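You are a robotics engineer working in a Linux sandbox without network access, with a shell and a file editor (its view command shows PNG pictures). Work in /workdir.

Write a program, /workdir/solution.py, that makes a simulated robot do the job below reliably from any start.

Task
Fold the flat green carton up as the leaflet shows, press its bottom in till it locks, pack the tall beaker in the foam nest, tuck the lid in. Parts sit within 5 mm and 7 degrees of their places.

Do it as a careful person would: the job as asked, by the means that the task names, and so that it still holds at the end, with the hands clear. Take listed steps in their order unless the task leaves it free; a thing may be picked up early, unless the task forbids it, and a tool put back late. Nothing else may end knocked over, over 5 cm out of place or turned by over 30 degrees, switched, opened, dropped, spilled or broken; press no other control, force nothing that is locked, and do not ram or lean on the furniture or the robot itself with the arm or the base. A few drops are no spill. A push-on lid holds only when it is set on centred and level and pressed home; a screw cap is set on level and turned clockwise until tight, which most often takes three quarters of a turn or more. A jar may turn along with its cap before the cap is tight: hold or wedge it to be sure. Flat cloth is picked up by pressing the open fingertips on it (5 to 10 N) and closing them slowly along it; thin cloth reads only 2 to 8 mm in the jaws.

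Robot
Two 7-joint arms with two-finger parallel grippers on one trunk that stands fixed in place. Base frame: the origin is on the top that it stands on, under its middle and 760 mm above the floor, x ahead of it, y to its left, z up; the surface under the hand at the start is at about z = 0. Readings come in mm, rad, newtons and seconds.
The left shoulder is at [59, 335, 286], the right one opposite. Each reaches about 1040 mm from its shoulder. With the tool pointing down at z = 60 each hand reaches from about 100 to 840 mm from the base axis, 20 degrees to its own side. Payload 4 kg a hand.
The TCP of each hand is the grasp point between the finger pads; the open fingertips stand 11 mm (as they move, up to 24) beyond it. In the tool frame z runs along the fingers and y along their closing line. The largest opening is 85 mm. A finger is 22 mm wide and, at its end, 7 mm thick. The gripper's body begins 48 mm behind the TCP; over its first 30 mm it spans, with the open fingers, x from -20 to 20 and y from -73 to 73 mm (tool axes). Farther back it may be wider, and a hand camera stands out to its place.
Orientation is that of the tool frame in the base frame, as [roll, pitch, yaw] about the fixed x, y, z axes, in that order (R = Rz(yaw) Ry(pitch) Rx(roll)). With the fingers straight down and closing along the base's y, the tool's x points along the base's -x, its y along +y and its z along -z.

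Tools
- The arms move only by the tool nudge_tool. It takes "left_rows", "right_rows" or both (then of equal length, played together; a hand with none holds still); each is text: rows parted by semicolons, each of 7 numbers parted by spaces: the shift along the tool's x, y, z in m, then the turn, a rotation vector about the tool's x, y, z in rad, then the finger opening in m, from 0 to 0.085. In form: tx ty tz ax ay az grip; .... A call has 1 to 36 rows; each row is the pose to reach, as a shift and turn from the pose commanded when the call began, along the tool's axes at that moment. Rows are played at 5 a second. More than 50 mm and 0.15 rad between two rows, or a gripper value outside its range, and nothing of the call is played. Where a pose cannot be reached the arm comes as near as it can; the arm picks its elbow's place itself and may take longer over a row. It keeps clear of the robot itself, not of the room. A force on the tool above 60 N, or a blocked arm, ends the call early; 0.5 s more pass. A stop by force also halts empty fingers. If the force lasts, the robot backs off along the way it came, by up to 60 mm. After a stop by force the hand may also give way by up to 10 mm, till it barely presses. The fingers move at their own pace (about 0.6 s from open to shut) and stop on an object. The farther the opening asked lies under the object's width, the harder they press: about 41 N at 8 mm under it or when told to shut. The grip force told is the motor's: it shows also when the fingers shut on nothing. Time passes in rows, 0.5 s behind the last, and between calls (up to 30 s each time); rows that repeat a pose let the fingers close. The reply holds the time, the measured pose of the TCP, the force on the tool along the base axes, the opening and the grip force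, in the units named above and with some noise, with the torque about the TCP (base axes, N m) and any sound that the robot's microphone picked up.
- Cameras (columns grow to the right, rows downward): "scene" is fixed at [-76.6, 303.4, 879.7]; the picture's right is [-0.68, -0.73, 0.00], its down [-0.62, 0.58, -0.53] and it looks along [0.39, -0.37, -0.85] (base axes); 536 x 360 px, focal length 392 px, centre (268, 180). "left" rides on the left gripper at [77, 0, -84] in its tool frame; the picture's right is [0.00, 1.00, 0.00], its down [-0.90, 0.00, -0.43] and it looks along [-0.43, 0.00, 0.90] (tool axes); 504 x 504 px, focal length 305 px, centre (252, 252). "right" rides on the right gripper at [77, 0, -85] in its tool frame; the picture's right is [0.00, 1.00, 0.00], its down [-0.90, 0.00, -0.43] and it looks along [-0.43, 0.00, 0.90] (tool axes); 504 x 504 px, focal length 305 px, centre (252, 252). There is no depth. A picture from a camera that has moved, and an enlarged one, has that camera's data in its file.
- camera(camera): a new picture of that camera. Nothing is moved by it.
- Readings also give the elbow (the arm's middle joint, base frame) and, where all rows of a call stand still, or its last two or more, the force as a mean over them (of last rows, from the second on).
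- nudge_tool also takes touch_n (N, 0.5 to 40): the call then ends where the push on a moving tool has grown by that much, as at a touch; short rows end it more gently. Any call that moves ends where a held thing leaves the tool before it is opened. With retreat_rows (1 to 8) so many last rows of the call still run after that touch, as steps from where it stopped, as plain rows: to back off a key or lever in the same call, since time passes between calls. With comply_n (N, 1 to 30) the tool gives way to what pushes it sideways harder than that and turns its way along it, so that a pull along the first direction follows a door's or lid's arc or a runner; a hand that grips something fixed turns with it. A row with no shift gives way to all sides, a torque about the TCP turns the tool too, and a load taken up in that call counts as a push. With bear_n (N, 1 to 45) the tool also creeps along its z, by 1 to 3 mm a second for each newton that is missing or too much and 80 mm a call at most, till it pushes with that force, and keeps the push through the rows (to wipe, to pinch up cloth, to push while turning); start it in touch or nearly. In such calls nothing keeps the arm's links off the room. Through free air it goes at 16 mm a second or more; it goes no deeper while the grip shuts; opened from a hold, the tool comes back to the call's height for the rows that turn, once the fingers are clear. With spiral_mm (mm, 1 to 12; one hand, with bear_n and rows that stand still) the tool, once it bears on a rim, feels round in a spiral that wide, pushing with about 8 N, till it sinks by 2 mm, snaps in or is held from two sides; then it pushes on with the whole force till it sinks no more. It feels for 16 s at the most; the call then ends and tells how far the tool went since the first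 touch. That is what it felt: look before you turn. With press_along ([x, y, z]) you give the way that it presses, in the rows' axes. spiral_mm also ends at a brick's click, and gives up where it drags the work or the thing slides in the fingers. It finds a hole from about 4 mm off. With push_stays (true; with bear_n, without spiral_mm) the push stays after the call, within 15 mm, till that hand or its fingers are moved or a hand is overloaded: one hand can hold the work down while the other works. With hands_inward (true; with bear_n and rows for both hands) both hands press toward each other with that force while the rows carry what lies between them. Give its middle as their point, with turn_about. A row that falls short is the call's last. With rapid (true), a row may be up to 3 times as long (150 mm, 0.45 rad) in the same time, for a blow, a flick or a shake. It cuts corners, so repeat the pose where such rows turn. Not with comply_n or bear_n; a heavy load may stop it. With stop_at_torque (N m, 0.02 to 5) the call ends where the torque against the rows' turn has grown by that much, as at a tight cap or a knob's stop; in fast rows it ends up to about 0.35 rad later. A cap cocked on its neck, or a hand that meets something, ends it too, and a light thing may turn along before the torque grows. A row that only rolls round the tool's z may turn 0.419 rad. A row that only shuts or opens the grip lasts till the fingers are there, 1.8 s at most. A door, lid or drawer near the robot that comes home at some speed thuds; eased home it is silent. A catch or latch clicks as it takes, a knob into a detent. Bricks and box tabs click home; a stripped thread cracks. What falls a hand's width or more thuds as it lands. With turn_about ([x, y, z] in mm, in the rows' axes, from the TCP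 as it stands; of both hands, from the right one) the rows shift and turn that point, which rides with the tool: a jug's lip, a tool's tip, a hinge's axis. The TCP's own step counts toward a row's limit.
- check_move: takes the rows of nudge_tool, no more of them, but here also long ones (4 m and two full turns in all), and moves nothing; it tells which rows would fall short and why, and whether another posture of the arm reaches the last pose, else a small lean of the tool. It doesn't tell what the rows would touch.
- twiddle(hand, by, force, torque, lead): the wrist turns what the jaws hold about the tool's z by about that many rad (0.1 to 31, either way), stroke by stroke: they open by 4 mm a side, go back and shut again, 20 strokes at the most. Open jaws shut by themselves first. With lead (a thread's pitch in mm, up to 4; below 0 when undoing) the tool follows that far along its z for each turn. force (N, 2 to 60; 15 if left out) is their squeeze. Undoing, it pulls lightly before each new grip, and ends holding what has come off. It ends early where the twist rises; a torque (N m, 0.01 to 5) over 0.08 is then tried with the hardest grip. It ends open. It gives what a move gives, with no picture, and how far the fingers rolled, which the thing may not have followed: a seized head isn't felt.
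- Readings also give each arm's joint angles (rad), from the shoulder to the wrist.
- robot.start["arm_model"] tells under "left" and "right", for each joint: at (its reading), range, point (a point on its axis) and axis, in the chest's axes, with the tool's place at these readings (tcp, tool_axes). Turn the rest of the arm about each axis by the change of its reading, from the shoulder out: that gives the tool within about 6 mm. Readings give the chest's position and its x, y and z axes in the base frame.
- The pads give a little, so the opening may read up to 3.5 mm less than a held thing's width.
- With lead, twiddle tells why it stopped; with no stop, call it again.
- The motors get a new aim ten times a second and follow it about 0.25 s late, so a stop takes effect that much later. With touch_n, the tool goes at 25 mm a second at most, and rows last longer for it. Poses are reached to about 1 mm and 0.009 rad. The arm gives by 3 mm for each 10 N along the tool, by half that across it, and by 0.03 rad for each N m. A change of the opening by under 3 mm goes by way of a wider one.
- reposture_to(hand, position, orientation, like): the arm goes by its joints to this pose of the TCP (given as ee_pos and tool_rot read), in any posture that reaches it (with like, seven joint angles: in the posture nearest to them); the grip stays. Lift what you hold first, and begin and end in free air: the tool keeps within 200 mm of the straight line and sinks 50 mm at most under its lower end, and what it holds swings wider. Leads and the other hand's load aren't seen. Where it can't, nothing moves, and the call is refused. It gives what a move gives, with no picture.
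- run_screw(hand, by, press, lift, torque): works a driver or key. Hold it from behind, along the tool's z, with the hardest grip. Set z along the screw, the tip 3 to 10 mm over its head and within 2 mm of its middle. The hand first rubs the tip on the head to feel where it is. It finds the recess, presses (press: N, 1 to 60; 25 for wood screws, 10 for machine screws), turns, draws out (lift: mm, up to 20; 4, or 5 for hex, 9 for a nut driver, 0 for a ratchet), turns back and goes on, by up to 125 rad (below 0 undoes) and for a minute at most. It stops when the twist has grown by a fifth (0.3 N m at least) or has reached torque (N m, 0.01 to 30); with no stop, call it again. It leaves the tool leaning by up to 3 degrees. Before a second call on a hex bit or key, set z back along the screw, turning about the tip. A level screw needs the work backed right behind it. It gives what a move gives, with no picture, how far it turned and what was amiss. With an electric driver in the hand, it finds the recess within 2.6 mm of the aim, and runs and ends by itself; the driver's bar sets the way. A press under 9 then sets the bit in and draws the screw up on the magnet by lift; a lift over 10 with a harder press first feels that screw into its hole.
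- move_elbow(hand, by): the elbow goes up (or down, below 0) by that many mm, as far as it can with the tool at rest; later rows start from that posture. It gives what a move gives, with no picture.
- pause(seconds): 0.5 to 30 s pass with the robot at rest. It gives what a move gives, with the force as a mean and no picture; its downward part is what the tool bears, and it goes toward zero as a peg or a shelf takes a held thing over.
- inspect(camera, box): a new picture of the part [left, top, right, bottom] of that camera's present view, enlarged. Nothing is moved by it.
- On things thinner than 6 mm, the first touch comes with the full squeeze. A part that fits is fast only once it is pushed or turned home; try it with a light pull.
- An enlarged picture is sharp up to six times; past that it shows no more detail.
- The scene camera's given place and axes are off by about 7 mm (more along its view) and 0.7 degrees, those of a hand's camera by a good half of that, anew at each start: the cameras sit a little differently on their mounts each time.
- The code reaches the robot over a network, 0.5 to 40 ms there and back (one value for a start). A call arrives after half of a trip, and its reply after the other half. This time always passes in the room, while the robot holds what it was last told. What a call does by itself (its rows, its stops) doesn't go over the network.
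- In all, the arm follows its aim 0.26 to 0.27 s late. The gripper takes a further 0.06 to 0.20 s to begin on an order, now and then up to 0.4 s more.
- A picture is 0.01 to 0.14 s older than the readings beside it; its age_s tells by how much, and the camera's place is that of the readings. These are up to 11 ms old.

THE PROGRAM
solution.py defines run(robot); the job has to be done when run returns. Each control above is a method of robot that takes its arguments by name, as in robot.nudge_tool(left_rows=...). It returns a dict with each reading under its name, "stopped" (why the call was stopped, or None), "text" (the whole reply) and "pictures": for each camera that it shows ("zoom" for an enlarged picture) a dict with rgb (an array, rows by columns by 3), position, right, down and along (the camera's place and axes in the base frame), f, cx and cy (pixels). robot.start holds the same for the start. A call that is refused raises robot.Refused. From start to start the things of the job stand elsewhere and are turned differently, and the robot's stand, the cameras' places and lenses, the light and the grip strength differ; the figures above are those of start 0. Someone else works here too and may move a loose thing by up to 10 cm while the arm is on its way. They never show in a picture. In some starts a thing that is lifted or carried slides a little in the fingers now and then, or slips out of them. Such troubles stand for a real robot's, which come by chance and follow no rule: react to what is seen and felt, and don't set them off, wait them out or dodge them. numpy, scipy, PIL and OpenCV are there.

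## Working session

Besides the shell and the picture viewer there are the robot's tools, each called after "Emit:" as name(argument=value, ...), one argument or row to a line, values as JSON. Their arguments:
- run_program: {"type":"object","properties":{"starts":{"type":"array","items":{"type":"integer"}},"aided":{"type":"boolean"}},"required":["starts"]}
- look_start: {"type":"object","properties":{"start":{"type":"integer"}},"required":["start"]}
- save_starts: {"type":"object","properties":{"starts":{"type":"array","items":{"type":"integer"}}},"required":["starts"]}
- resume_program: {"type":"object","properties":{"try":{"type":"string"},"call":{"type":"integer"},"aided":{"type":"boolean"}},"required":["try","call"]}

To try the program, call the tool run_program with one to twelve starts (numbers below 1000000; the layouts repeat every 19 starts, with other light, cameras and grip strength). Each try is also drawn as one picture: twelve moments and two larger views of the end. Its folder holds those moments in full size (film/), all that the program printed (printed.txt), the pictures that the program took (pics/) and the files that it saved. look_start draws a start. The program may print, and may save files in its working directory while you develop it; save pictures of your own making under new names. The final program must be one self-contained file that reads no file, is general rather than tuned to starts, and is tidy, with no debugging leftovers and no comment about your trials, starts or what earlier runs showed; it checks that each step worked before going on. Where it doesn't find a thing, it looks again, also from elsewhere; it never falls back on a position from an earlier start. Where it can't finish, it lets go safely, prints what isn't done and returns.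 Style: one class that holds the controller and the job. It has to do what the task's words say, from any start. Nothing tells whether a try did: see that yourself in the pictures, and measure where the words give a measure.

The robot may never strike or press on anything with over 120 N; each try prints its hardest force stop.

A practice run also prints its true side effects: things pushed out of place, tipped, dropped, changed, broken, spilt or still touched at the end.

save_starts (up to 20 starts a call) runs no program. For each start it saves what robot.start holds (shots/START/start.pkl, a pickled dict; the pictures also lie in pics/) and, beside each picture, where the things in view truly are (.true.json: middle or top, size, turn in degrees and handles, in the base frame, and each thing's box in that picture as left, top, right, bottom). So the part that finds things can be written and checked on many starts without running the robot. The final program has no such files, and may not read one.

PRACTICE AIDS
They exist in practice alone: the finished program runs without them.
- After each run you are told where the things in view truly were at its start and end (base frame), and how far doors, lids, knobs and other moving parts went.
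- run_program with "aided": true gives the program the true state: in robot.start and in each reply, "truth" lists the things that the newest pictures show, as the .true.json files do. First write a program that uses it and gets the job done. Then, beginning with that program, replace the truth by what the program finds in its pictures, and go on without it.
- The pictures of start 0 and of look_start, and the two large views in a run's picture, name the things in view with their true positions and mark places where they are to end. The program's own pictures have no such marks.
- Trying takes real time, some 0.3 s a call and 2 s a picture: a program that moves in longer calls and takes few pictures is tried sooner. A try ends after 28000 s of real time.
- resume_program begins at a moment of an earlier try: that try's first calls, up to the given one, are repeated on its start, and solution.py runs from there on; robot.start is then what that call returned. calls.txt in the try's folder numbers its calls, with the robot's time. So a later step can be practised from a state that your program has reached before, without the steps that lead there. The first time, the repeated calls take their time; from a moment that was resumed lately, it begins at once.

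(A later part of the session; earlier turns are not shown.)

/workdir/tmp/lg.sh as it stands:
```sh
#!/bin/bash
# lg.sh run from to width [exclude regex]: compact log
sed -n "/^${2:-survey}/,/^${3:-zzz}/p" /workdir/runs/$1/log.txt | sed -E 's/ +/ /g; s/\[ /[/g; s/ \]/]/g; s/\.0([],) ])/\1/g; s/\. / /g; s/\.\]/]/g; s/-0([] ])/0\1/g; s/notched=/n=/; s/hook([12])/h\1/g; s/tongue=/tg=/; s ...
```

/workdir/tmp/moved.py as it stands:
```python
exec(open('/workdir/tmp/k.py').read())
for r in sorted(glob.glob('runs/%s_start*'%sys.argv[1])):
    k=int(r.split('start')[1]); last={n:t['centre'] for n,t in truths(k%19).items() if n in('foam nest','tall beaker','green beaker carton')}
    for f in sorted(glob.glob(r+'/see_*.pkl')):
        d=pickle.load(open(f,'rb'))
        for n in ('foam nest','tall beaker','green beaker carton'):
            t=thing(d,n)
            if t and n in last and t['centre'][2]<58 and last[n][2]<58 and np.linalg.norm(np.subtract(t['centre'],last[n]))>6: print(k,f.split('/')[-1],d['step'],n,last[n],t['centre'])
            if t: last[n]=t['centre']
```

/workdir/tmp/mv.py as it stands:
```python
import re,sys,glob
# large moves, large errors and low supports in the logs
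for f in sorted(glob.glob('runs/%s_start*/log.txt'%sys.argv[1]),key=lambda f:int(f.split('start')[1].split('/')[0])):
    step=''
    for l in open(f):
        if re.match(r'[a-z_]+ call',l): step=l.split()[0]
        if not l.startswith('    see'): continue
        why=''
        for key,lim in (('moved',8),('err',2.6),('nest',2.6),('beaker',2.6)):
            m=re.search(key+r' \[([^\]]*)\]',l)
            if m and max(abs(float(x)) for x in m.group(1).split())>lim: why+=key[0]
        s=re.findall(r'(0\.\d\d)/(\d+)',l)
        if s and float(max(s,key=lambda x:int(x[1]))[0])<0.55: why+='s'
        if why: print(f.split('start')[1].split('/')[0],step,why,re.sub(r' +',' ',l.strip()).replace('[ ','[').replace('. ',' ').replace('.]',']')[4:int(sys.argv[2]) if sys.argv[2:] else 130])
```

Emit:
run_program(
  starts=[21,25,27,37,1002,1004,1007,1011,50013,50016],
  aided=true,
)

```text
start 21: the program ran to its end; ended at 412 s after 224 calls; force stops 0; side effects: none; picture: runs/042_start21/film.png
truly, at the start (base frame, mm): green beaker carton middle [291.0, 129.0, 0.0], turned 38.0 degrees; foam nest middle [257.0, -135.0, 32.0], turned 76.0 degrees; tall beaker middle [418.0, -169.0, 54.0], turned -132.0 degrees; tuck flap middle [622.0, -121.0, 270.0], turned to 78.0 degrees (shut 90.0, open 0.0); tuck flap middle [607.0, 113.0, 235.0], turned to 63.0 degrees (shut 90.0, open 0.0); first dust flap middle [664.0, -156.0, 242.0], turned to 80.0 degrees (shut 90.0, open 0.0); front wall middle [618.0, -121.0, 178.0], turned to 90.0 degrees (shut 0.0, open 90.0); front wall middle [611.0, 113.0, 178.0], turned to 89.9 degrees (shut 0.0, open 90.0); side wall middle [667.0, -176.0, 179.0], turned to 90.0 degrees (shut 0.0, open 90.0); lid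 middle [660.0, 113.0, 242.0], turned to 87.2 degrees (shut 90.0, open -15.0); boxed beaker leaflet middle [585.0, -353.0, 124.0], turned -90.0 degrees; tuck flap middle [620.0, 235.0, 133.0], turned to 86.0 degrees (shut 90.0, open 0.0); other side wall middle [661.0, 167.0, 180.0], turned to 89.9 degrees (shut 0.0, open 90.0); tuck flap middle [620.0, -4.0, 267.0], turned to 87.0 degrees (shut 90.0, open 0.0); tuck flap middle [612.0, -115.0, 111.0], turned to 58.0 degrees (shut 90.0, open 0.0); tuck flap middle [613.0, 117.0, 111.0], turned to 58.0 degrees (shut 90.0, open 0.0)
truly, at the end (base frame, mm): green beaker carton middle [382.0, 127.0, 60.0], turned 177.0 degrees; green beaker carton lid middle [384.0, 177.0, 120.0], turned to 90.0 degrees (shut 90.0, open 0.0); green beaker carton first dust flap middle [350.0, 182.0, 119.0], turned to 89.7 degrees (shut 90.0, open 0.0); green beaker carton tuck flap middle [387.0, 224.0, 110.0], turned to 97.6 degrees (shut 90.0, open 0.0); tuck flap middle [607.0, 113.0, 235.0], turned to 63.0 degrees (shut 90.0, open 0.0); green beaker carton front wall middle [386.0, 227.0, 58.0], turned to 89.3 degrees (shut 90.0, open 4.0); green beaker carton side wall middle [329.0, 180.0, 59.0], turned to 89.3 degrees (shut 90.0, open 4.0); green beaker carton other side wall middle [438.0, 174.0, 59.0], turned to 89.3 degrees (shut 90.0, open 4.0); front wall middle [611.0, 113.0, 178.0], turned to 89.9 degrees (shut 0.0, open 90.0); lid middle [660.0, 113.0, 242.0], turned to 87.2 degrees (shut 90.0, open -15.0); other side wall middle [661.0, 167.0, 180.0], turned to 89.9 degrees (shut 0.0, open 90.0); tuck flap middle [620.0, -4.0, 267.0], turned to 87.0 degrees (shut 90.0, open 0.0); tuck flap middle [618.0, 351.0, 141.0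], turned to 87.0 degrees (shut 90.0, open 0.0); tuck flap middle [613.0, 117.0, 111.0], turned to 58.0 degrees (shut 90.0, open 0.0); gift carton blank middle [400.0, 375.0, 38.0], turned -90.0 degrees; bottom tongue flap middle [315.0, 374.0, 40.0], turned to -3.5 degrees (shut 90.0, open 0.0)
truly, parts that move: tuck flap turns from 90 (shut) to 0 (open) degrees: 78 at the start, 78 to 78 on the way, 78 at the end; tuck flap turns from 90 (shut) to 0 (open) degrees: 63 at the start, 63 to 63 on the way, 63 at the end; first dust flap turns from 90 (shut) to 0 (open) degrees: 80 at the start, 80 to 88.5 on the way, 80 at the end; front wall turns from 0 (shut) to 90 (open) degrees: 90 at the start, 90 to 90 on the way, 90 at the end; front wall turns from 0 (shut) to 90 (open) degrees: 89.9 at the start, 89.9 to 89.9 on the way, 89.9 at the end; side wall turns from 0 (shut) to 90 (open) degrees: 90 at the start, 89.9 to 90 on the way, 89.9 at the end; lid turns from 90 (shut) to -15 (open) degrees: 87.2 at the start, 2.4 to 90.1 on the way, 87.2 at the end; tuck flap turns from 90 (shut) to 0 (open) degrees: 86 at the start, 86 to 86 on the way, 86 at the end

start 25: the program ran to its end; ended at 408 s after 221 calls; force stops 0; side effects: none; picture: runs/042_start25/film.png
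truly, at the start (base frame, mm): green beaker carton middle [350.0, 368.0, 0.0], turned -94.0 degrees; foam nest middle [226.0, 38.0, 32.0], turned -139.0 degrees; tall beaker middle [389.0, 11.0, 54.0], turned 137.0 degrees; tuck flap middle [622.0, 79.0, 270.0], turned to 78.0 degrees (shut 90.0, open 0.0); tuck flap middle [607.0, 313.0, 235.0], turned to 63.0 degrees (shut 90.0, open 0.0); front wall middle [618.0, 79.0, 178.0], turned to 90.0 degrees (shut 0.0, open 90.0); beaker board middle [317.0, 34.0, 4.0], turned -77.0 degrees; tuck flap middle [620.0, 435.0, 133.0], turned to 86.0 degrees (shut 90.0, open 0.0); second dust flap middle [658.0, 347.0, 239.0], turned to 88.5 degrees (shut 90.0, open 0.0); front wall middle [611.0, 313.0, 178.0], turned to 89.9 degrees (shut 0.0, open 90.0); tuck flap middle [619.0, 551.0, 141.0], turned to 87.0 degrees (shut 90.0, open 0.0); tuck flap middle [620.0, 196.0, 267.0], turned to 87.0 degrees (shut 90.0, open 0.0); tuck flap middle [612.0, 85.0, 111.0], turned to 58.0 degrees (shut 90.0, open 0.0); gift carton blank middle [400.0, 575.0, 38.0], turned -90.0 degrees; first dust flap middle [665.0, 44.0, 242.0], turned to 80.0 degrees (shut 90.0, open 0.0); other side wall middle [662.0, 367.0, 180.0], turned to 89.9 degrees (shut 0.0, open 90.0)
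truly, at the end (base frame, mm): green beaker carton middle [382.0, 159.0, 60.0], turned 176.0 degrees; green beaker carton lid middle [386.0, 209.0, 120.0], turned to 90.0 degrees (shut 90.0, open 0.0); green beaker carton first dust flap middle [351.0, 215.0, 119.0], turned to 89.7 degrees (shut 90.0, open 0.0); green beaker carton tuck flap middle [389.0, 256.0, 110.0], turned to 97.9 degrees (shut 90.0, open 0.0); tuck flap middle [607.0, 313.0, 235.0], turned to 63.0 degrees (shut 90.0, open 0.0); tuck flap middle [620.0, 196.0, 267.0], turned to 87.0 degrees (shut 90.0, open 0.0); green beaker carton front wall middle [388.0, 258.0, 58.0], turned to 89.3 degrees (shut 90.0, open 4.0); green beaker carton side wall middle [331.0, 213.0, 59.0], turned to 89.3 degrees (shut 90.0, open 4.0); green beaker carton other side wall middle [440.0, 205.0, 59.0], turned to 89.3 degrees (shut 90.0, open 4.0); front wall middle [611.0, 313.0, 178.0], turned to 89.9 degrees (shut 0.0, open 90.0); front wall middle [616.0, 196.0, 178.0], turned to 89.9 degrees (shut 0.0, open 90.0); lid middle [660.0, 313.0, 242.0], turned to 87.2 degrees (shut 90.0, open -15.0); lid middle [669.0, 196.0, 258.0], turned to 68.5 degrees (shut 90.0, open -15.0); tuck flap middle [622.0, 79.0, 270.0], turned to 78.0 degrees (shut 90.0, open 0.0); first dust flap middle [663.0, 161.0, 242.0], turned to 80.0 degrees (shut 90.0, open 0.0); side wall middle [660.0, 258.0, 179.0], turned to 89.9 degrees (shut 0.0, open 90.0)
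truly, parts that move: tuck flap turns from 90 (shut) to 0 (open) degrees: 78 at the start, 78 to 78 on the way, 78 at the end; tuck flap turns from 90 (shut) to 0 (open) degrees: 63 at the start, 63 to 63 on the way, 63 at the end; front wall turns from 0 (shut) to 90 (open) degrees: 90 at the start, 90 to 90 on the way, 90 at the end; tuck flap turns from 90 (shut) to 0 (open) degrees: 86 at the start, 86 to 86 on the way, 86 at the end; second dust flap turns from 90 (shut) to 0 (open) degrees: 88.5 at the start, 80 to 88.5 on the way, 80 at the end; front wall turns from 0 (shut) to 90 (open) degrees: 89.9 at the start, 89.9 to 89.9 on the way, 89.9 at the end; tuck flap turns from 90 (shut) to 0 (open) degrees: 87 at the start, 87 to 87 on the way, 87 at the end; tuck flap turns from 90 (shut) to 0 (open) degrees: 87 at the start, 87 to 87 on the way, 87 at the end

start 27: the program ran to its end; ended at 431 s after 232 calls; force stops 0; side effects: none; picture: runs/042_start27/film.png
truly, at the start (base frame, mm): green beaker carton middle [366.0, 385.0, 0.0], turned 26.0 degrees; foam nest middle [258.0, 169.0, 32.0], turned 20.0 degrees; tall beaker middle [439.0, 134.0, 54.0], turned -166.0 degrees; tuck flap middle [607.0, 413.0, 235.0], turned to 63.0 degrees (shut 90.0, open 0.0); tuck flap middle [620.0, 535.0, 133.0], turned to 86.0 degrees (shut 90.0, open 0.0); tuck flap middle [619.0, 651.0, 141.0], turned to 87.0 degrees (shut 90.0, open 0.0); gift carton blank middle [400.0, 675.0, 38.0], turned -90.0 degrees; gift carton blank middle [387.0, 673.0, 33.0], turned -93.0 degrees; front wall middle [611.0, 413.0, 178.0], turned to 89.9 degrees (shut 0.0, open 90.0); second hooked bottom flap middle [323.0, 653.0, 38.0], turned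 to 3.6 degrees (shut 90.0, open 0.0); gift carton blank middle [373.0, 668.0, 30.0], turned -98.0 degrees; lid middle [481.0, 653.0, 25.0], turned to 5.1 degrees (shut 90.0, open -15.0); lid middle [465.0, 624.0, 12.0], turned to 2.4 degrees (shut 90.0, open -15.0); second hooked bottom flap middle [320.0, 661.0, 35.0], turned to 3.2 degrees (shut 90.0, open 0.0); bottom tongue flap middle [315.0, 674.0, 40.0], turned to -3.5 degrees (shut 90.0, open 0.0); green beaker carton first dust flap middle [426.0, 502.0, 4.0], turned to -0.0 degrees (shut 90.0, open 0.0)
truly, at the end (base frame, mm): green beaker carton middle [392.0, 202.0, 60.0], turned 178.0 degrees; green beaker carton lid middle [394.0, 251.0, 120.0], turned to 90.0 degrees (shut 90.0, open 0.0); green beaker carton first dust flap middle [359.0, 256.0, 119.0], turned to 89.7 degrees (shut 90.0, open 0.0); green beaker carton tuck flap middle [396.0, 299.0, 110.0], turned to 96.7 degrees (shut 90.0, open 0.0); front wall middle [616.0, 296.0, 178.0], turned to 89.9 degrees (shut 0.0, open 90.0); green beaker carton front wall middle [394.0, 301.0, 58.0], turned to 89.3 degrees (shut 90.0, open 4.0); green beaker carton side wall middle [339.0, 253.0, 59.0], turned to 89.3 degrees (shut 90.0, open 4.0); green beaker carton other side wall middle [448.0, 250.0, 59.0], turned to 89.3 degrees (shut 90.0, open 4.0); front wall middle [618.0, 179.0, 178.0], turned to 90.0 degrees (shut 0.0, open 90.0); tuck flap middle [612.0, 302.0, 111.0], turned to 58.0 degrees (shut 90.0, open 0.0); side wall middle [660.0, 358.0, 179.0], turned to 89.9 degrees (shut 0.0, open 90.0); other side wall middle [669.0, 233.0, 179.0], turned to 90.0 degrees (shut 0.0, open 90.0); green beaker carton notched bottom flap middle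 [393.0, 272.0, 3.0], turned to 89.8 degrees (shut 90.0, open 0.0); tuck flap middle [612.0, 185.0, 111.0], turned to 58.0 degrees (shut 90.0, open 0.0); notched bottom flap middle [646.0, 296.0, 122.0], turned to 89.9 degrees (shut 90.0, open 0.0); notched bottom flap middle [648.0, 179.0, 123.0], turned to 89.8 degrees (shut 90.0, open 0.0)
truly, parts that move: tuck flap turns from 90 (shut) to 0 (open) degrees: 63 at the start, 63 to 63 on the way, 63 at the end; tuck flap turns from 90 (shut) to 0 (open) degrees: 86 at the start, 86 to 86 on the way, 86 at the end; tuck flap turns from 90 (shut) to 0 (open) degrees: 87 at the start, 87 to 87 on the way, 87 at the end; front wall turns from 0 (shut) to 90 (open) degrees: 89.9 at the start, 89.9 to 90 on the way, 89.9 at the end; second hooked bottom flap turns from 90 (shut) to 0 (open) degrees: 3.6 at the start, 3.6 to 3.6 on the way, 3.6 at the end; lid turns from 90 (shut) to -15 (open) degrees: 5.1 at the start, 5.1 to 5.1 on the way, 5.1 at the end; lid turns from 90 (shut) to -15 (open) degrees: 2.4 at the start, 2.4 to 2.4 on the way, 2.4 at the end; second hooked bottom flap turns from 90 (shut) to 0 (open) degrees: 3.2 at the start, 3.2 to 3.2 on the way, 3.2 at the end

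start 37: the program ran to its end; ended at 477 s after 256 calls; force stops 0; side effects: none; picture: runs/042_start37/film.png
truly, at the start (base frame, mm): green beaker carton middle [424.0, 188.0, 0.0], turned 6.0 degrees; foam nest middle [211.0, -56.0, 32.0], turned 115.0 degrees; tall beaker middle [467.0, -102.0, 46.0], turned -108.0 degrees; tuck flap middle [607.0, 213.0, 235.0], turned to 63.0 degrees (shut 90.0, open 0.0); tuck flap middle [622.0, -21.0, 270.0], turned to 78.0 degrees (shut 90.0, open 0.0); tuck flap middle [620.0, 96.0, 267.0], turned to 87.0 degrees (shut 90.0, open 0.0); front wall middle [611.0, 213.0, 178.0], turned to 89.9 degrees (shut 0.0, open 90.0); front wall middle [618.0, -21.0, 178.0], turned to 90.0 degrees (shut 0.0, open 90.0); first dust flap middle [664.0, -56.0, 242.0], turned to 80.0 degrees (shut 90.0, open 0.0); lid middle [660.0, 213.0, 242.0], turned to 87.2 degrees (shut 90.0, open -15.0); lid middle [672.0, -22.0, 259.0], turned to 67.0 degrees (shut 90.0, open -15.0); front wall middle [616.0, 96.0, 178.0], turned to 89.9 degrees (shut 0.0, open 90.0); side wall middle [667.0, -76.0, 179.0], turned to 90.0 degrees (shut 0.0, open 90.0); second dust flap middle [663.0, 131.0, 242.0], turned to 80.0 degrees (shut 90.0, open 0.0); second dust flap middle [666.0, 13.0, 242.0], turned to 80.0 degrees (shut 90.0, open 0.0); tuck flap middle [613.0, 217.0, 111.0], turned to 58.0 degrees (shut 90.0, open 0.0)
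truly, at the end (base frame, mm): green beaker carton middle [383.0, 159.0, 60.0], turned 178.0 degrees; green beaker carton lid middle [385.0, 208.0, 120.0], turned to 90.0 degrees (shut 90.0, open 0.0); green beaker carton first dust flap middle [350.0, 213.0, 119.0], turned to 89.7 degrees (shut 90.0, open 0.0); green beaker carton tuck flap middle [386.0, 255.0, 110.0], turned to 97.5 degrees (shut 90.0, open 0.0); green beaker carton front wall middle [385.0, 258.0, 58.0], turned to 89.3 degrees (shut 90.0, open 4.0); front wall middle [611.0, 213.0, 178.0], turned to 89.9 degrees (shut 0.0, open 90.0); green beaker carton side wall middle [329.0, 210.0, 59.0], turned to 89.3 degrees (shut 90.0, open 4.0); green beaker carton other side wall middle [439.0, 206.0, 59.0], turned to 89.3 degrees (shut 90.0, open 4.0); tuck flap middle [620.0, 96.0, 267.0], turned to 87.0 degrees (shut 90.0, open 0.0); front wall middle [616.0, 96.0, 178.0], turned to 89.9 degrees (shut 0.0, open 90.0); tuck flap middle [613.0, 217.0, 111.0], turned to 58.0 degrees (shut 90.0, open 0.0); green beaker carton notched bottom flap middle [384.0, 228.0, 3.0], turned to 89.8 degrees (shut 90.0, open 0.0); side wall middle [660.0, 158.0, 179.0], turned to 89.9 degrees (shut 0.0, open 90.0); lid middle [669.0, 96.0, 258.0], turned to 68.5 degrees (shut 90.0, open -15.0); notched bottom flap middle [641.0, 213.0, 122.0], turned to 89.9 degrees (shut 90.0, open 0.0); other side wall middle [666.0, 151.0, 179.0], turned to 89.9 degrees (shut 0.0, open 90.0)
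truly, parts that move: tuck flap turns from 90 (shut) to 0 (open) degrees: 63 at the start, 63 to 63 on the way, 63 at the end; tuck flap turns from 90 (shut) to 0 (open) degrees: 78 at the start, 78 to 78 on the way, 78 at the end; tuck flap turns from 90 (shut) to 0 (open) degrees: 87 at the start, 87 to 87 on the way, 87 at the end; front wall turns from 0 (shut) to 90 (open) degrees: 89.9 at the start, 89.9 to 89.9 on the way, 89.9 at the end; front wall turns from 0 (shut) to 90 (open) degrees: 90 at the start, 90 to 90 on the way, 90 at the end; first dust flap turns from 90 (shut) to 0 (open) degrees: 80 at the start, 80 to 88.5 on the way, 80 at the end; lid turns from 90 (shut) to -15 (open) degrees: 87.2 at the start, 87.2 to 87.2 on the way, 87.2 at the end; lid turns from 90 (shut) to -15 (open) degrees: 67 at the start, 67 to 67 on the way, 67 at the end

start 1002: the program ran to its end; ended at 416 s after 224 calls; force stops 0; side effects: none; picture: runs/042_start1002/film.png
truly, at the start (base frame, mm): green beaker carton middle [250.0, 344.0, 0.0], turned 36.0 degrees; foam nest middle [159.0, 147.0, 32.0], turned 5.0 degrees; tall beaker middle [351.0, 91.0, 54.0], turned -157.0 degrees; tuck flap middle [570.0, 535.0, 133.0], turned to 86.0 degrees (shut 90.0, open 0.0); other side wall middle [612.0, 467.0, 180.0], turned to 89.9 degrees (shut 0.0, open 90.0); tuck flap middle [557.0, 413.0, 235.0], turned to 63.0 degrees (shut 90.0, open 0.0); tuck flap middle [569.0, 651.0, 141.0], turned to 87.0 degrees (shut 90.0, open 0.0); lid middle [620.0, 533.0, 131.0], turned to 76.5 degrees (shut 90.0, open -15.0); front wall middle [561.0, 413.0, 178.0], turned to 89.9 degrees (shut 0.0, open 90.0); first dust flap middle [611.0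, 615.0, 121.0], turned to 82.0 degrees (shut 90.0, open 0.0); lid middle [611.0, 413.0, 242.0], turned to 87.2 degrees (shut 90.0, open -15.0); lid middle [618.0, 649.0, 135.0], turned to 72.0 degrees (shut 90.0, open -15.0); second dust flap middle [614.0, 451.0, 119.0], turned to 89.9 degrees (shut 90.0, open 0.0); front wall middle [569.0, 535.0, 58.0], turned to 90.0 degrees (shut 0.0, open 90.0); tuck flap middle [563.0, 417.0, 111.0], turned to 58.0 degrees (shut 90.0, open 0.0); second hooked bottom flap middle [628.0, 448.0, 122.0], turned to 89.7 degrees (shut 90.0, open 0.0)
truly, at the end (base frame, mm): green beaker carton middle [345.0, 226.0, 60.0], turned 177.0 degrees; green beaker carton lid middle [347.0, 276.0, 120.0], turned to 90.0 degrees (shut 90.0, open 0.0); green beaker carton first dust flap middle [313.0, 281.0, 119.0], turned to 89.7 degrees (shut 90.0, open 0.0); green beaker carton tuck flap middle [350.0, 323.0, 110.0], turned to 97.5 degrees (shut 90.0, open 0.0); tuck flap middle [570.0, 296.0, 267.0], turned to 87.0 degrees (shut 90.0, open 0.0); tuck flap middle [557.0, 413.0, 235.0], turned to 63.0 degrees (shut 90.0, open 0.0); front wall middle [566.0, 296.0, 178.0], turned to 89.9 degrees (shut 0.0, open 90.0); green beaker carton front wall middle [349.0, 325.0, 58.0], turned to 89.3 degrees (shut 90.0, open 4.0); tuck flap middle [572.0, 179.0, 270.0], turned to 78.0 degrees (shut 90.0, open 0.0); green beaker carton side wall middle [292.0, 279.0, 59.0], turned to 89.3 degrees (shut 90.0, open 4.0); green beaker carton other side wall middle [401.0, 273.0, 59.0], turned to 89.3 degrees (shut 90.0, open 4.0); front wall middle [561.0, 413.0, 178.0], turned to 89.9 degrees (shut 0.0, open 90.0); lid middle [619.0, 296.0, 258.0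], turned to 68.5 degrees (shut 90.0, open -15.0); first dust flap middle [613.0, 261.0, 242.0], turned to 80.0 degrees (shut 90.0, open 0.0); lid middle [611.0, 413.0, 242.0], turned to 87.2 degrees (shut 90.0, open -15.0); front wall middle [568.0, 179.0, 178.0], turned to 90.0 degrees (shut 0.0, open 90.0)
truly, parts that move: tuck flap turns from 90 (shut) to 0 (open) degrees: 86 at the start, 86 to 86 on the way, 86 at the end; other side wall turns from 0 (shut) to 90 (open) degrees: 89.9 at the start, 89.9 to 90 on the way, 89.9 at the end; tuck flap turns from 90 (shut) to 0 (open) degrees: 63 at the start, 63 to 63 on the way, 63 at the end; tuck flap turns from 90 (shut) to 0 (open) degrees: 87 at the start, 87 to 87 on the way, 87 at the end; lid turns from 90 (shut) to -15 (open) degrees: 76.5 at the start, 76.5 to 76.5 on the way, 76.5 at the end; front wall turns from 0 (shut) to 90 (open) degrees: 89.9 at the start, 89.9 to 89.9 on the way, 89.9 at the end; first dust flap turns from 90 (shut) to 0 (open) degrees: 82 at the start, 80 to 82 on the way, 80 at the end; lid turns from 90 (shut) to -15 (open) degrees: 87.2 at the start, 87.2 to 87.2 on the way, 87.2 at the end

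start 1004: the program ran to its end; ended at 421 s after 227 calls; force stops 0; side effects: none; picture: runs/042_start1004/film.png
truly, at the start (base frame, mm): foam nest middle [202.0, -112.0, 32.0], turned 101.0 degrees; tall beaker middle [303.0, -68.0, 54.0], turned -70.0 degrees; tuck flap middle [557.0, 163.0, 235.0], turned to 63.0 degrees (shut 90.0, open 0.0); tuck flap middle [572.0, -71.0, 270.0], turned to 78.0 degrees (shut 90.0, open 0.0); first dust flap middle [614.0, -106.0, 242.0], turned to 80.0 degrees (shut 90.0, open 0.0); front wall middle [568.0, -71.0, 178.0], turned to 90.0 degrees (shut 0.0, open 90.0); side wall middle [617.0, -126.0, 179.0], turned to 90.0 degrees (shut 0.0, open 90.0); front wall middle [561.0, 163.0, 178.0], turned to 89.9 degrees (shut 0.0, open 90.0); second dust flap middle [608.0, 197.0, 239.0], turned to 88.5 degrees (shut 90.0, open 0.0); other side wall middle [611.0, 217.0, 180.0], turned to 89.9 degrees (shut 0.0, open 90.0); lid middle [610.0, 163.0, 242.0], turned to 87.2 degrees (shut 90.0, open -15.0); tuck flap middle [570.0, 285.0, 133.0], turned to 86.0 degrees (shut 90.0, open 0.0); tuck flap middle [562.0, -65.0, 111.0], turned to 58.0 degrees (shut 90.0, open 0.0); notched bottom flap middle [598.0, -71.0, 123.0], turned to 89.8 degrees (shut 90.0, open 0.0); tuck flap middle [563.0, 167.0, 111.0], turned to 58.0 degrees (shut 90.0, open 0.0); notched bottom flap middle [591.0, 163.0, 122.0], turned to 89.9 degrees (shut 90.0, open 0.0)
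truly, at the end (base frame, mm): green beaker carton middle [389.0, 197.0, 60.0], turned 176.0 degrees; green beaker carton lid middle [392.0, 246.0, 120.0], turned to 90.1 degrees (shut 90.0, open 0.0); green beaker carton first dust flap middle [358.0, 252.0, 119.0], turned to 90.0 degrees (shut 90.0, open 0.0); green beaker carton tuck flap middle [396.0, 294.0, 110.0], turned to 96.2 degrees (shut 90.0, open 0.0); tuck flap middle [557.0, 163.0, 235.0], turned to 63.0 degrees (shut 90.0, open 0.0); front wall middle [561.0, 163.0, 178.0], turned to 89.9 degrees (shut 0.0, open 90.0); tuck flap middle [570.0, 285.0, 133.0], turned to 86.0 degrees (shut 90.0, open 0.0); lid middle [610.0, 163.0, 242.0], turned to 87.2 degrees (shut 90.0, open -15.0); green beaker carton front wall middle [395.0, 296.0, 58.0], turned to 89.3 degrees (shut 90.0, open 4.0); other side wall middle [611.0, 217.0, 180.0], turned to 89.9 degrees (shut 0.0, open 90.0); green beaker carton side wall middle [337.0, 250.0, 59.0], turned to 89.3 degrees (shut 90.0, open 4.0); green beaker carton other side wall middle [446.0, 242.0, 59.0], turned to 89.3 degrees (shut 90.0, open 4.0); tuck flap middle [568.0, 401.0, 141.0], turned to 87.0 degrees (shut 90.0, open 0.0); tuck flap middle [563.0, 167.0, 111.0], turned to 58.0 degrees (shut 90.0, open 0.0); lid middle [620.0, 283.0, 131.0], turned to 76.5 degrees (shut 90.0, open -15.0); tuck flap middle [570.0, 46.0, 267.0], turned to 87.0 degrees (shut 90.0, open 0.0)
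truly, parts that move: tuck flap turns from 90 (shut) to 0 (open) degrees: 63 at the start, 63 to 63 on the way, 63 at the end; tuck flap turns from 90 (shut) to 0 (open) degrees: 78 at the start, 78 to 78 on the way, 78 at the end; first dust flap turns from 90 (shut) to 0 (open) degrees: 80 at the start, 80 to 82 on the way, 80 at the end; front wall turns from 0 (shut) to 90 (open) degrees: 90 at the start, 90 to 90 on the way, 90 at the end; side wall turns from 0 (shut) to 90 (open) degrees: 90 at the start, 89.9 to 90 on the way, 89.9 at the end; front wall turns from 0 (shut) to 90 (open) degrees: 89.9 at the start, 89.9 to 89.9 on the way, 89.9 at the end; second dust flap turns from 90 (shut) to 0 (open) degrees: 88.5 at the start, 80 to 88.5 on the way, 80 at the end; other side wall turns from 0 (shut) to 90 (open) degrees: 89.9 at the start, 89.9 to 90 on the way, 89.9 at the end

start 1007: the program ran to its end; ended at 405 s after 223 calls; force stops 0; side effects: none; picture: runs/042_start1007/film.png
truly, at the start (base frame, mm): foam nest middle [198.0, -93.0, 32.0], turned -68.0 degrees; tall beaker middle [344.0, -71.0, 54.0], turned -138.0 degrees; tuck flap middle [557.0, 163.0, 235.0], turned to 63.0 degrees (shut 90.0, open 0.0); tuck flap middle [572.0, -71.0, 270.0], turned to 78.0 degrees (shut 90.0, open 0.0); tuck flap middle [570.0, 46.0, 267.0], turned to 87.0 degrees (shut 90.0, open 0.0); front wall middle [561.0, 163.0, 178.0], turned to 89.9 degrees (shut 0.0, open 90.0); lid middle [610.0, 163.0, 242.0], turned to 87.2 degrees (shut 90.0, open -15.0); second dust flap middle [613.0, 81.0, 242.0], turned to 80.0 degrees (shut 90.0, open 0.0); first dust flap middle [615.0, -106.0, 242.0], turned to 80.0 degrees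 (shut 90.0, open 0.0); front wall middle [566.0, 46.0, 178.0], turned to 89.9 degrees (shut 0.0, open 90.0); lid middle [619.0, 46.0, 258.0], turned to 68.5 degrees (shut 90.0, open -15.0); lid middle [622.0, -72.0, 259.0], turned to 67.0 degrees (shut 90.0, open -15.0); side wall middle [610.0, 108.0, 179.0], turned to 89.9 degrees (shut 0.0, open 90.0); front wall middle [568.0, -71.0, 178.0], turned to 90.0 degrees (shut 0.0, open 90.0); other side wall middle [611.0, 218.0, 180.0], turned to 89.9 degrees (shut 0.0, open 90.0); other side wall middle [616.0, 101.0, 179.0], turned to 89.9 degrees (shut 0.0, open 90.0)
truly, at the end (base frame, mm): green beaker carton middle [385.0, 157.0, 60.0], turned 176.0 degrees; tuck flap middle [557.0, 163.0, 235.0], turned to 63.0 degrees (shut 90.0, open 0.0); green beaker carton lid middle [389.0, 206.0, 120.0], turned to 90.1 degrees (shut 90.0, open 0.0); green beaker carton first dust flap middle [354.0, 212.0, 119.0], turned to 90.0 degrees (shut 90.0, open 0.0); green beaker carton tuck flap middle [392.0, 254.0, 110.0], turned to 96.1 degrees (shut 90.0, open 0.0); front wall middle [561.0, 163.0, 178.0], turned to 89.9 degrees (shut 0.0, open 90.0); lid middle [610.0, 163.0, 242.0], turned to 87.2 degrees (shut 90.0, open -15.0); tuck flap middle [570.0, 285.0, 133.0], turned to 86.0 degrees (shut 90.0, open 0.0); green beaker carton front wall middle [391.0, 256.0, 58.0], turned to 89.3 degrees (shut 90.0, open 4.0); other side wall middle [611.0, 218.0, 180.0], turned to 89.9 degrees (shut 0.0, open 90.0); green beaker carton side wall middle [334.0, 210.0, 59.0], turned to 89.3 degrees (shut 90.0, open 4.0); tuck flap middle [570.0, 46.0, 267.0], turned to 87.0 degrees (shut 90.0, open 0.0); tuck flap middle [563.0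, 168.0, 111.0], turned to 58.0 degrees (shut 90.0, open 0.0); second dust flap middle [613.0, 81.0, 242.0], turned to 80.0 degrees (shut 90.0, open 0.0); notched bottom flap middle [591.0, 164.0, 122.0], turned to 89.9 degrees (shut 90.0, open 0.0); tuck flap middle [568.0, 401.0, 141.0], turned to 87.0 degrees (shut 90.0, open 0.0)
truly, parts that move: tuck flap turns from 90 (shut) to 0 (open) degrees: 63 at the start, 63 to 63 on the way, 63 at the end; tuck flap turns from 90 (shut) to 0 (open) degrees: 78 at the start, 78 to 78 on the way, 78 at the end; tuck flap turns from 90 (shut) to 0 (open) degrees: 87 at the start, 87 to 87 on the way, 87 at the end; front wall turns from 0 (shut) to 90 (open) degrees: 89.9 at the start, 89.9 to 89.9 on the way, 89.9 at the end; lid turns from 90 (shut) to -15 (open) degrees: 87.2 at the start, 87.2 to 87.2 on the way, 87.2 at the end; second dust flap turns from 90 (shut) to 0 (open) degrees: 80 at the start, 80 to 80 on the way, 80 at the end; first dust flap turns from 90 (shut) to 0 (open) degrees: 80 at the start, 80 to 82 on the way, 80 at the end; front wall turns from 0 (shut) to 90 (open) degrees: 89.9 at the start, 89.9 to 89.9 on the way, 89.9 at the end

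start 1011: the program ran to its end; ended at 308 s after 189 calls; force stops 0; side effects: beaker is still touched; picture: runs/042_start1011/film.png
truly, at the start (base frame, mm): green beaker carton middle [346.0, 154.0, 0.0], turned -166.0 degrees; foam nest middle [189.0, -110.0, 32.0], turned 139.0 degrees; tall beaker middle [320.0, -261.0, 29.0], turned 2.0 degrees; tuck flap middle [557.0, 163.0, 235.0], turned to 63.0 degrees (shut 90.0, open 0.0); front wall middle [568.0, -71.0, 178.0], turned to 90.0 degrees (shut 0.0, open 90.0); front wall middle [561.0, 163.0, 178.0], turned to 89.9 degrees (shut 0.0, open 90.0); tuck flap middle [570.0, 46.0, 267.0], turned to 87.0 degrees (shut 90.0, open 0.0); first dust flap middle [614.0, -106.0, 242.0], turned to 80.0 degrees (shut 90.0, open 0.0); lid middle [610.0, 163.0, 242.0], turned to 87.2 degrees (shut 90.0, open -15.0); side wall middle [617.0, -126.0, 179.0], turned to 90.0 degrees (shut 0.0, open 90.0); lid middle [622.0, -72.0, 259.0], turned to 67.0 degrees (shut 90.0, open -15.0); second dust flap middle [613.0, 81.0, 242.0], turned to 80.0 degrees (shut 90.0, open 0.0); tuck flap middle [562.0, -65.0, 111.0], turned to 58.0 degrees (shut 90.0, open 0.0); front wall middle [566.0, 46.0, 178.0], turned to 89.9 degrees (shut 0.0, open 90.0); other side wall middle [611.0, 217.0, 180.0], turned to 89.9 degrees (shut 0.0, open 90.0); lid middle [619.0, 46.0, 258.0], turned to 68.5 degrees (shut 90.0, open -15.0)
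truly, at the end (base frame, mm): green beaker carton middle [387.0, 162.0, 60.0], turned 179.0 degrees; foam nest middle [386.0, 214.0, 28.0], turned -1.0 degrees; tall beaker middle [322.0, -276.0, 315.0], turned -3.0 degrees; white foam pad middle [728.0, 391.0, 336.0], turned -90.0 degrees; white foam pad middle [727.0, 483.0, 336.0], turned -90.0 degrees; white foam pad middle [723.0, 391.0, 296.0], turned -90.0 degrees; tuck flap middle [568.0, 401.0, 141.0], turned to 87.0 degrees (shut 90.0, open 0.0); white foam pad middle [732.0, 482.0, 296.0], turned -90.0 degrees; white foam pad middle [726.0, 301.0, 336.0], turned -90.0 degrees; white foam pad middle [726.0, 390.0, 257.0], turned -90.0 degrees; white foam pad middle [727.0, 301.0, 296.0], turned -90.0 degrees; white foam pad middle [731.0, 482.0, 257.0], turned -90.0 degrees; lid middle [618.0, 399.0, 135.0], turned to 72.0 degrees (shut 90.0, open -15.0); white foam pad middle [725.0, 578.0, 296.0], turned -90.0 degrees; white foam pad middle [728.0, 301.0, 257.0], turned -90.0 degrees; white foam pad middle [730.0, 390.0, 217.0], turned -90.0 degrees
truly, parts that move: tuck flap turns from 90 (shut) to 0 (open) degrees: 63 at the start, 63 to 63 on the way, 63 at the end; front wall turns from 0 (shut) to 90 (open) degrees: 90 at the start, 90 to 90 on the way, 90 at the end; front wall turns from 0 (shut) to 90 (open) degrees: 89.9 at the start, 89.9 to 89.9 on the way, 89.9 at the end; tuck flap turns from 90 (shut) to 0 (open) degrees: 87 at the start, 87 to 87 on the way, 87 at the end; first dust flap turns from 90 (shut) to 0 (open) degrees: 80 at the start, 80 to 82 on the way, 82 at the end; lid turns from 90 (shut) to -15 (open) degrees: 87.2 at the start, 87.2 to 87.2 on the way, 87.2 at the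 end; side wall turns from 0 (shut) to 90 (open) degrees: 90 at the start, 90 to 90 on the way, 90 at the end; lid turns from 90 (shut) to -15 (open) degrees: 67 at the start, 67 to 67 on the way, 67 at the end
stand beaker: it found no way there; nothing moved
stand beaker: it found no way there; nothing moved
stand beaker: it found no way there; nothing moved
stand beaker: it found no way there; nothing moved
stand beaker: it found no way there; nothing moved

start 50013: the program ran to its end; ended at 431 s after 232 calls; force stops 0; side effects: none; picture: runs/042_start50013/film.png
truly, at the start (base frame, mm): green beaker carton middle [228.0, 299.0, 0.0], turned -160.0 degrees; foam nest middle [166.0, -10.0, 31.0], turned 175.0 degrees; tall beaker middle [323.0, 46.0, 54.0], turned -111.0 degrees; tuck flap middle [572.0, 79.0, 270.0], turned to 78.0 degrees (shut 90.0, open 0.0); front wall middle [568.0, 79.0, 178.0], turned to 90.0 degrees (shut 0.0, open 90.0); tuck flap middle [570.0, 196.0, 267.0], turned to 87.0 degrees (shut 90.0, open 0.0); first dust flap middle [615.0, 44.0, 242.0], turned to 80.0 degrees (shut 90.0, open 0.0); lid middle [622.0, 78.0, 259.0], turned to 67.0 degrees (shut 90.0, open -15.0); second dust flap middle [616.0, 113.0, 242.0], turned to 80.0 degrees (shut 90.0, open 0.0); tuck flap middle [562.0, 85.0, 111.0], turned to 58.0 degrees (shut 90.0, open 0.0); front wall middle [566.0, 196.0, 178.0], turned to 89.9 degrees (shut 0.0, open 90.0); tuck flap middle [569.0, 551.0, 141.0], turned to 87.0 degrees (shut 90.0, open 0.0); first dust flap middle [613.0, 161.0, 242.0], turned to 80.0 degrees (shut 90.0, open 0.0); side wall middle [617.0, 24.0, 179.0], turned to 90.0 degrees (shut 0.0, open 90.0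); side wall middle [616.0, 141.0, 179.0], turned to 89.9 degrees (shut 0.0, open 90.0); other side wall middle [619.0, 133.0, 179.0], turned to 90.0 degrees (shut 0.0, open 90.0)
truly, at the end (base frame, mm): green beaker carton middle [387.0, 163.0, 60.0], turned 178.0 degrees; tuck flap middle [570.0, 196.0, 267.0], turned to 87.0 degrees (shut 90.0, open 0.0); green beaker carton lid middle [389.0, 212.0, 120.0], turned to 90.0 degrees (shut 90.0, open 0.0); green beaker carton first dust flap middle [354.0, 217.0, 119.0], turned to 89.7 degrees (shut 90.0, open 0.0); green beaker carton tuck flap middle [391.0, 260.0, 110.0], turned to 97.8 degrees (shut 90.0, open 0.0); front wall middle [561.0, 313.0, 178.0], turned to 89.9 degrees (shut 0.0, open 90.0); front wall middle [566.0, 196.0, 178.0], turned to 89.9 degrees (shut 0.0, open 90.0); lid middle [619.0, 196.0, 258.0], turned to 68.5 degrees (shut 90.0, open -15.0); first dust flap middle [613.0, 161.0, 242.0], turned to 80.0 degrees (shut 90.0, open 0.0); tuck flap middle [572.0, 79.0, 270.0], turned to 78.0 degrees (shut 90.0, open 0.0); green beaker carton front wall middle [390.0, 262.0, 58.0], turned to 89.3 degrees (shut 90.0, open 4.0); other side wall middle [616.0, 251.0, 179.0], turned to 89.9 degrees (shut 0.0, open 90.0); green beaker carton side wall middle [334.0, 214.0, 59.0], turned to 89.3 degrees (shut 90.0, open 4.0); green beaker carton other side wall middle [443.0, 210.0, 59.0], turned to 89.3 degrees (shut 90.0, open 4.0); second dust flap middle [616.0, 113.0, 242.0], turned to 80.0 degrees (shut 90.0, open 0.0); tuck flap middle [562.0, 202.0, 111.0], turned to 58.0 degrees (shut 90.0, open 0.0)
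truly, parts that move: tuck flap turns from 90 (shut) to 0 (open) degrees: 78 at the start, 78 to 78 on the way, 78 at the end; front wall turns from 0 (shut) to 90 (open) degrees: 90 at the start, 90 to 90 on the way, 90 at the end; tuck flap turns from 90 (shut) to 0 (open) degrees: 87 at the start, 87 to 87 on the way, 87 at the end; first dust flap turns from 90 (shut) to 0 (open) degrees: 80 at the start, 80 to 80 on the way, 80 at the end; lid turns from 90 (shut) to -15 (open) degrees: 67 at the start, 2.4 to 90.1 on the way, 68.5 at the end; second dust flap turns from 90 (shut) to 0 (open) degrees: 80 at the start, 80 to 80 on the way, 80 at the end; tuck flap turns from 90 (shut) to 0 (open) degrees: 58 at the start, 58 to 58 on the way, 58 at the end; front wall turns from 0 (shut) to 90 (open) degrees: 89.9 at the start, 89.9 to 89.9 on the way, 89.9 at the end

start 50016: the program ran to its end; ended at 440 s after 234 calls; force stops 0; side effects: none; picture: runs/042_start50016/film.png
truly, at the start (base frame, mm): green beaker carton middle [366.0, 385.0, 0.0], turned 26.0 degrees; foam nest middle [258.0, 169.0, 32.0], turned 20.0 degrees; tall beaker middle [439.0, 134.0, 54.0], turned -166.0 degrees; tuck flap middle [607.0, 413.0, 235.0], turned to 63.0 degrees (shut 90.0, open 0.0); front wall middle [611.0, 413.0, 178.0], turned to 89.9 degrees (shut 0.0, open 90.0); second dust flap middle [658.0, 447.0, 239.0], turned to 88.5 degrees (shut 90.0, open 0.0); lid middle [661.0, 413.0, 242.0], turned to 87.2 degrees (shut 90.0, open -15.0); other side wall middle [662.0, 467.0, 180.0], turned to 89.9 degrees (shut 0.0, open 90.0); tuck flap middle [620.0, 535.0, 133.0], turned to 86.0 degrees (shut 90.0, open 0.0); tuck flap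 middle [620.0, 296.0, 267.0], turned to 87.0 degrees (shut 90.0, open 0.0); tuck flap middle [613.0, 417.0, 111.0], turned to 58.0 degrees (shut 90.0, open 0.0); notched bottom flap middle [641.0, 413.0, 122.0], turned to 89.9 degrees (shut 90.0, open 0.0); front wall middle [616.0, 296.0, 178.0], turned to 89.9 degrees (shut 0.0, open 90.0); other side wall middle [666.0, 351.0, 179.0], turned to 89.9 degrees (shut 0.0, open 90.0); first dust flap middle [665.0, 499.0, 121.0], turned to 84.5 degrees (shut 90.0, open 0.0); second dust flap middle [664.0, 451.0, 119.0], turned to 89.9 degrees (shut 90.0, open 0.0)
truly, at the end (base frame, mm): green beaker carton lid middle [403.0, 248.0, 120.0], turned to 90.0 degrees (shut 90.0, open 0.0); green beaker carton first dust flap middle [368.0, 253.0, 119.0], turned to 89.7 degrees (shut 90.0, open 0.0); green beaker carton tuck flap middle [405.0, 295.0, 110.0], turned to 98.4 degrees (shut 90.0, open 0.0); tuck flap middle [620.0, 296.0, 267.0], turned to 87.0 degrees (shut 90.0, open 0.0); tuck flap middle [622.0, 179.0, 270.0], turned to 78.0 degrees (shut 90.0, open 0.0); tuck flap middle [607.0, 413.0, 235.0], turned to 63.0 degrees (shut 90.0, open 0.0); front wall middle [616.0, 296.0, 178.0], turned to 89.9 degrees (shut 0.0, open 90.0); green beaker carton front wall middle [404.0, 298.0, 58.0], turned to 89.3 degrees (shut 90.0, open 4.0); first dust flap middle [663.0, 261.0, 242.0], turned to 80.0 degrees (shut 90.0, open 0.0); green beaker carton other side wall middle [456.0, 246.0, 59.0], turned to 89.3 degrees (shut 90.0, open 4.0); front wall middle [618.0, 179.0, 178.0], turned to 90.0 degrees (shut 0.0, open 90.0); front wall middle [611.0, 413.0, 178.0], turned to 89.9 degrees (shut 0.0, open 90.0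); second dust flap middle [666.0, 213.0, 242.0], turned to 80.0 degrees (shut 90.0, open 0.0); lid middle [661.0, 413.0, 242.0], turned to 87.2 degrees (shut 90.0, open -15.0); tuck flap middle [612.0, 302.0, 111.0], turned to 58.0 degrees (shut 90.0, open 0.0); side wall middle [660.0, 358.0, 179.0], turned to 89.9 degrees (shut 0.0, open 90.0)
truly, parts that move: tuck flap turns from 90 (shut) to 0 (open) degrees: 63 at the start, 63 to 63 on the way, 63 at the end; front wall turns from 0 (shut) to 90 (open) degrees: 89.9 at the start, 89.9 to 89.9 on the way, 89.9 at the end; second dust flap turns from 90 (shut) to 0 (open) degrees: 88.5 at the start, 88.5 to 88.5 on the way, 88.5 at the end; lid turns from 90 (shut) to -15 (open) degrees: 87.2 at the start, 2.4 to 87.2 on the way, 87.2 at the end; other side wall turns from 0 (shut) to 90 (open) degrees: 89.9 at the start, 89.9 to 89.9 on the way, 89.9 at the end; tuck flap turns from 90 (shut) to 0 (open) degrees: 86 at the start, 86 to 86 on the way, 86 at the end; tuck flap turns from 90 (shut) to 0 (open) degrees: 87 at the start, 87 to 87 on the way, 87 at the end; tuck flap turns from 90 (shut) to 0 (open) degrees: 58 at the start, 58 to 58 on the way, 58 at the end
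```

```bash
cd /workdir && cp -r src tmp/src_v3; tmp/lg.sh 042_start1011 pick_tipped zzz 150 'fail|recover' | head -12; export OMP_NUM_THREADS=1; python3 tmp/moved.py 042 | grep -v 'pick_carton\|stand_beaker'; python3 tmp/mv.py 042 | grep -v 'survey b\|open_tube m'; for s in 21 25 27 37 1002 1004 1007 50013 50016; do echo -n "$s: "; grep -E '^[a-z_]+ call' runs/042_start$s/log.txt | awk '{printf "%s ",$1}' | sed 's/survey pick_carton open_tube fold_bottom stand_box flare_flaps pick_nest insert_nest/S/; s/pick_beaker insert_beaker bend_tuck fold_dust_flaps squeeze_tuck close_lid/E/'; grep -c thud runs/042_start$s/log.txt; done | paste - - -
```

```text
pick_tipped 157
 see c163 beak aslant 0.32/5 moved [-1 0 9] beaker [2 -4.2 11.1] 103 89
 tipped beaker c168 ([387,162,60],179,90) ('beaker',[323,-261,28],89)
stand_beaker 169
SETBACK c171 it found no way there; nothing moved
stand_beaker 173
SETBACK c175 it found no way there; nothing moved
stand_beaker 177
SETBACK c179 it found no way there; nothing moved
stand_beaker 181
SETBACK c183 it found no way there; nothing moved
stand_beaker 185
27 see_186_carton.pkl insert_beaker foam nest [389.0, 259.0, 28.0] [392.0, 253.0, 28.0]
21 insert_nest s c144 nest held 0.50/14 moved [-2 -0 1] nest [-0.9 0.9 0.8] 0 0 1
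25 insert_nest s c141 nest held 0.49/13 moved [-0 -1 2] nest [-0 0.3 0.9] 0 1 1
27 stand_box m c130 cart standing 0.81/154 moved [9 -0 0] err [-0.3 0.5 -0.3] [0 1 -0]
1002 fold_bottom e c92 cart held 0.80/168 0.64/118 0.62/108 moved [-0 2 0] err [0.9 3.3 0 ] [0 0 -1] notched=100 hook1=95 hook2=85
1004 insert_nest m c158 cart standing 0.97/228 moved [-5 -0 32] err [-0.8 -0.2 -0.1] [1 -0 -0]
1007 fold_bottom s c76 cart held 0.43/53 0.51/80 0.52/82 moved [0 -1 0] err [-0.1 -1.7 -0 ] [0 -0 1] notched=131
1007 insert_nest s c144 nest held 0.53/15 moved [0 -1 -0] nest [-0.4 1.3 1.1] 0 2 2
1011 pick_carton e c25 cart lying 0.77/54 moved [-0 -1 0] err [-0.2 -2.8 -0.7] [0 0 -1]
1011 pick_tipped mbs c163 beak aslant 0.32/5 moved [-1 0 9] beaker [2 -4.2 11.1] 103 89
50013 pick_carton m c30 cart lying 0.97/198 moved [14 10 -0] err [-0.3 -0.5 -1.1] [0 0 -0]
21: S E 0	25: S E 0	27: S E 0
37: S pick_tipped stand_beaker E 0	1002: S E 0	1004: S E 0
1007: S E 0	50013: S E 0	50016: S E 0
```

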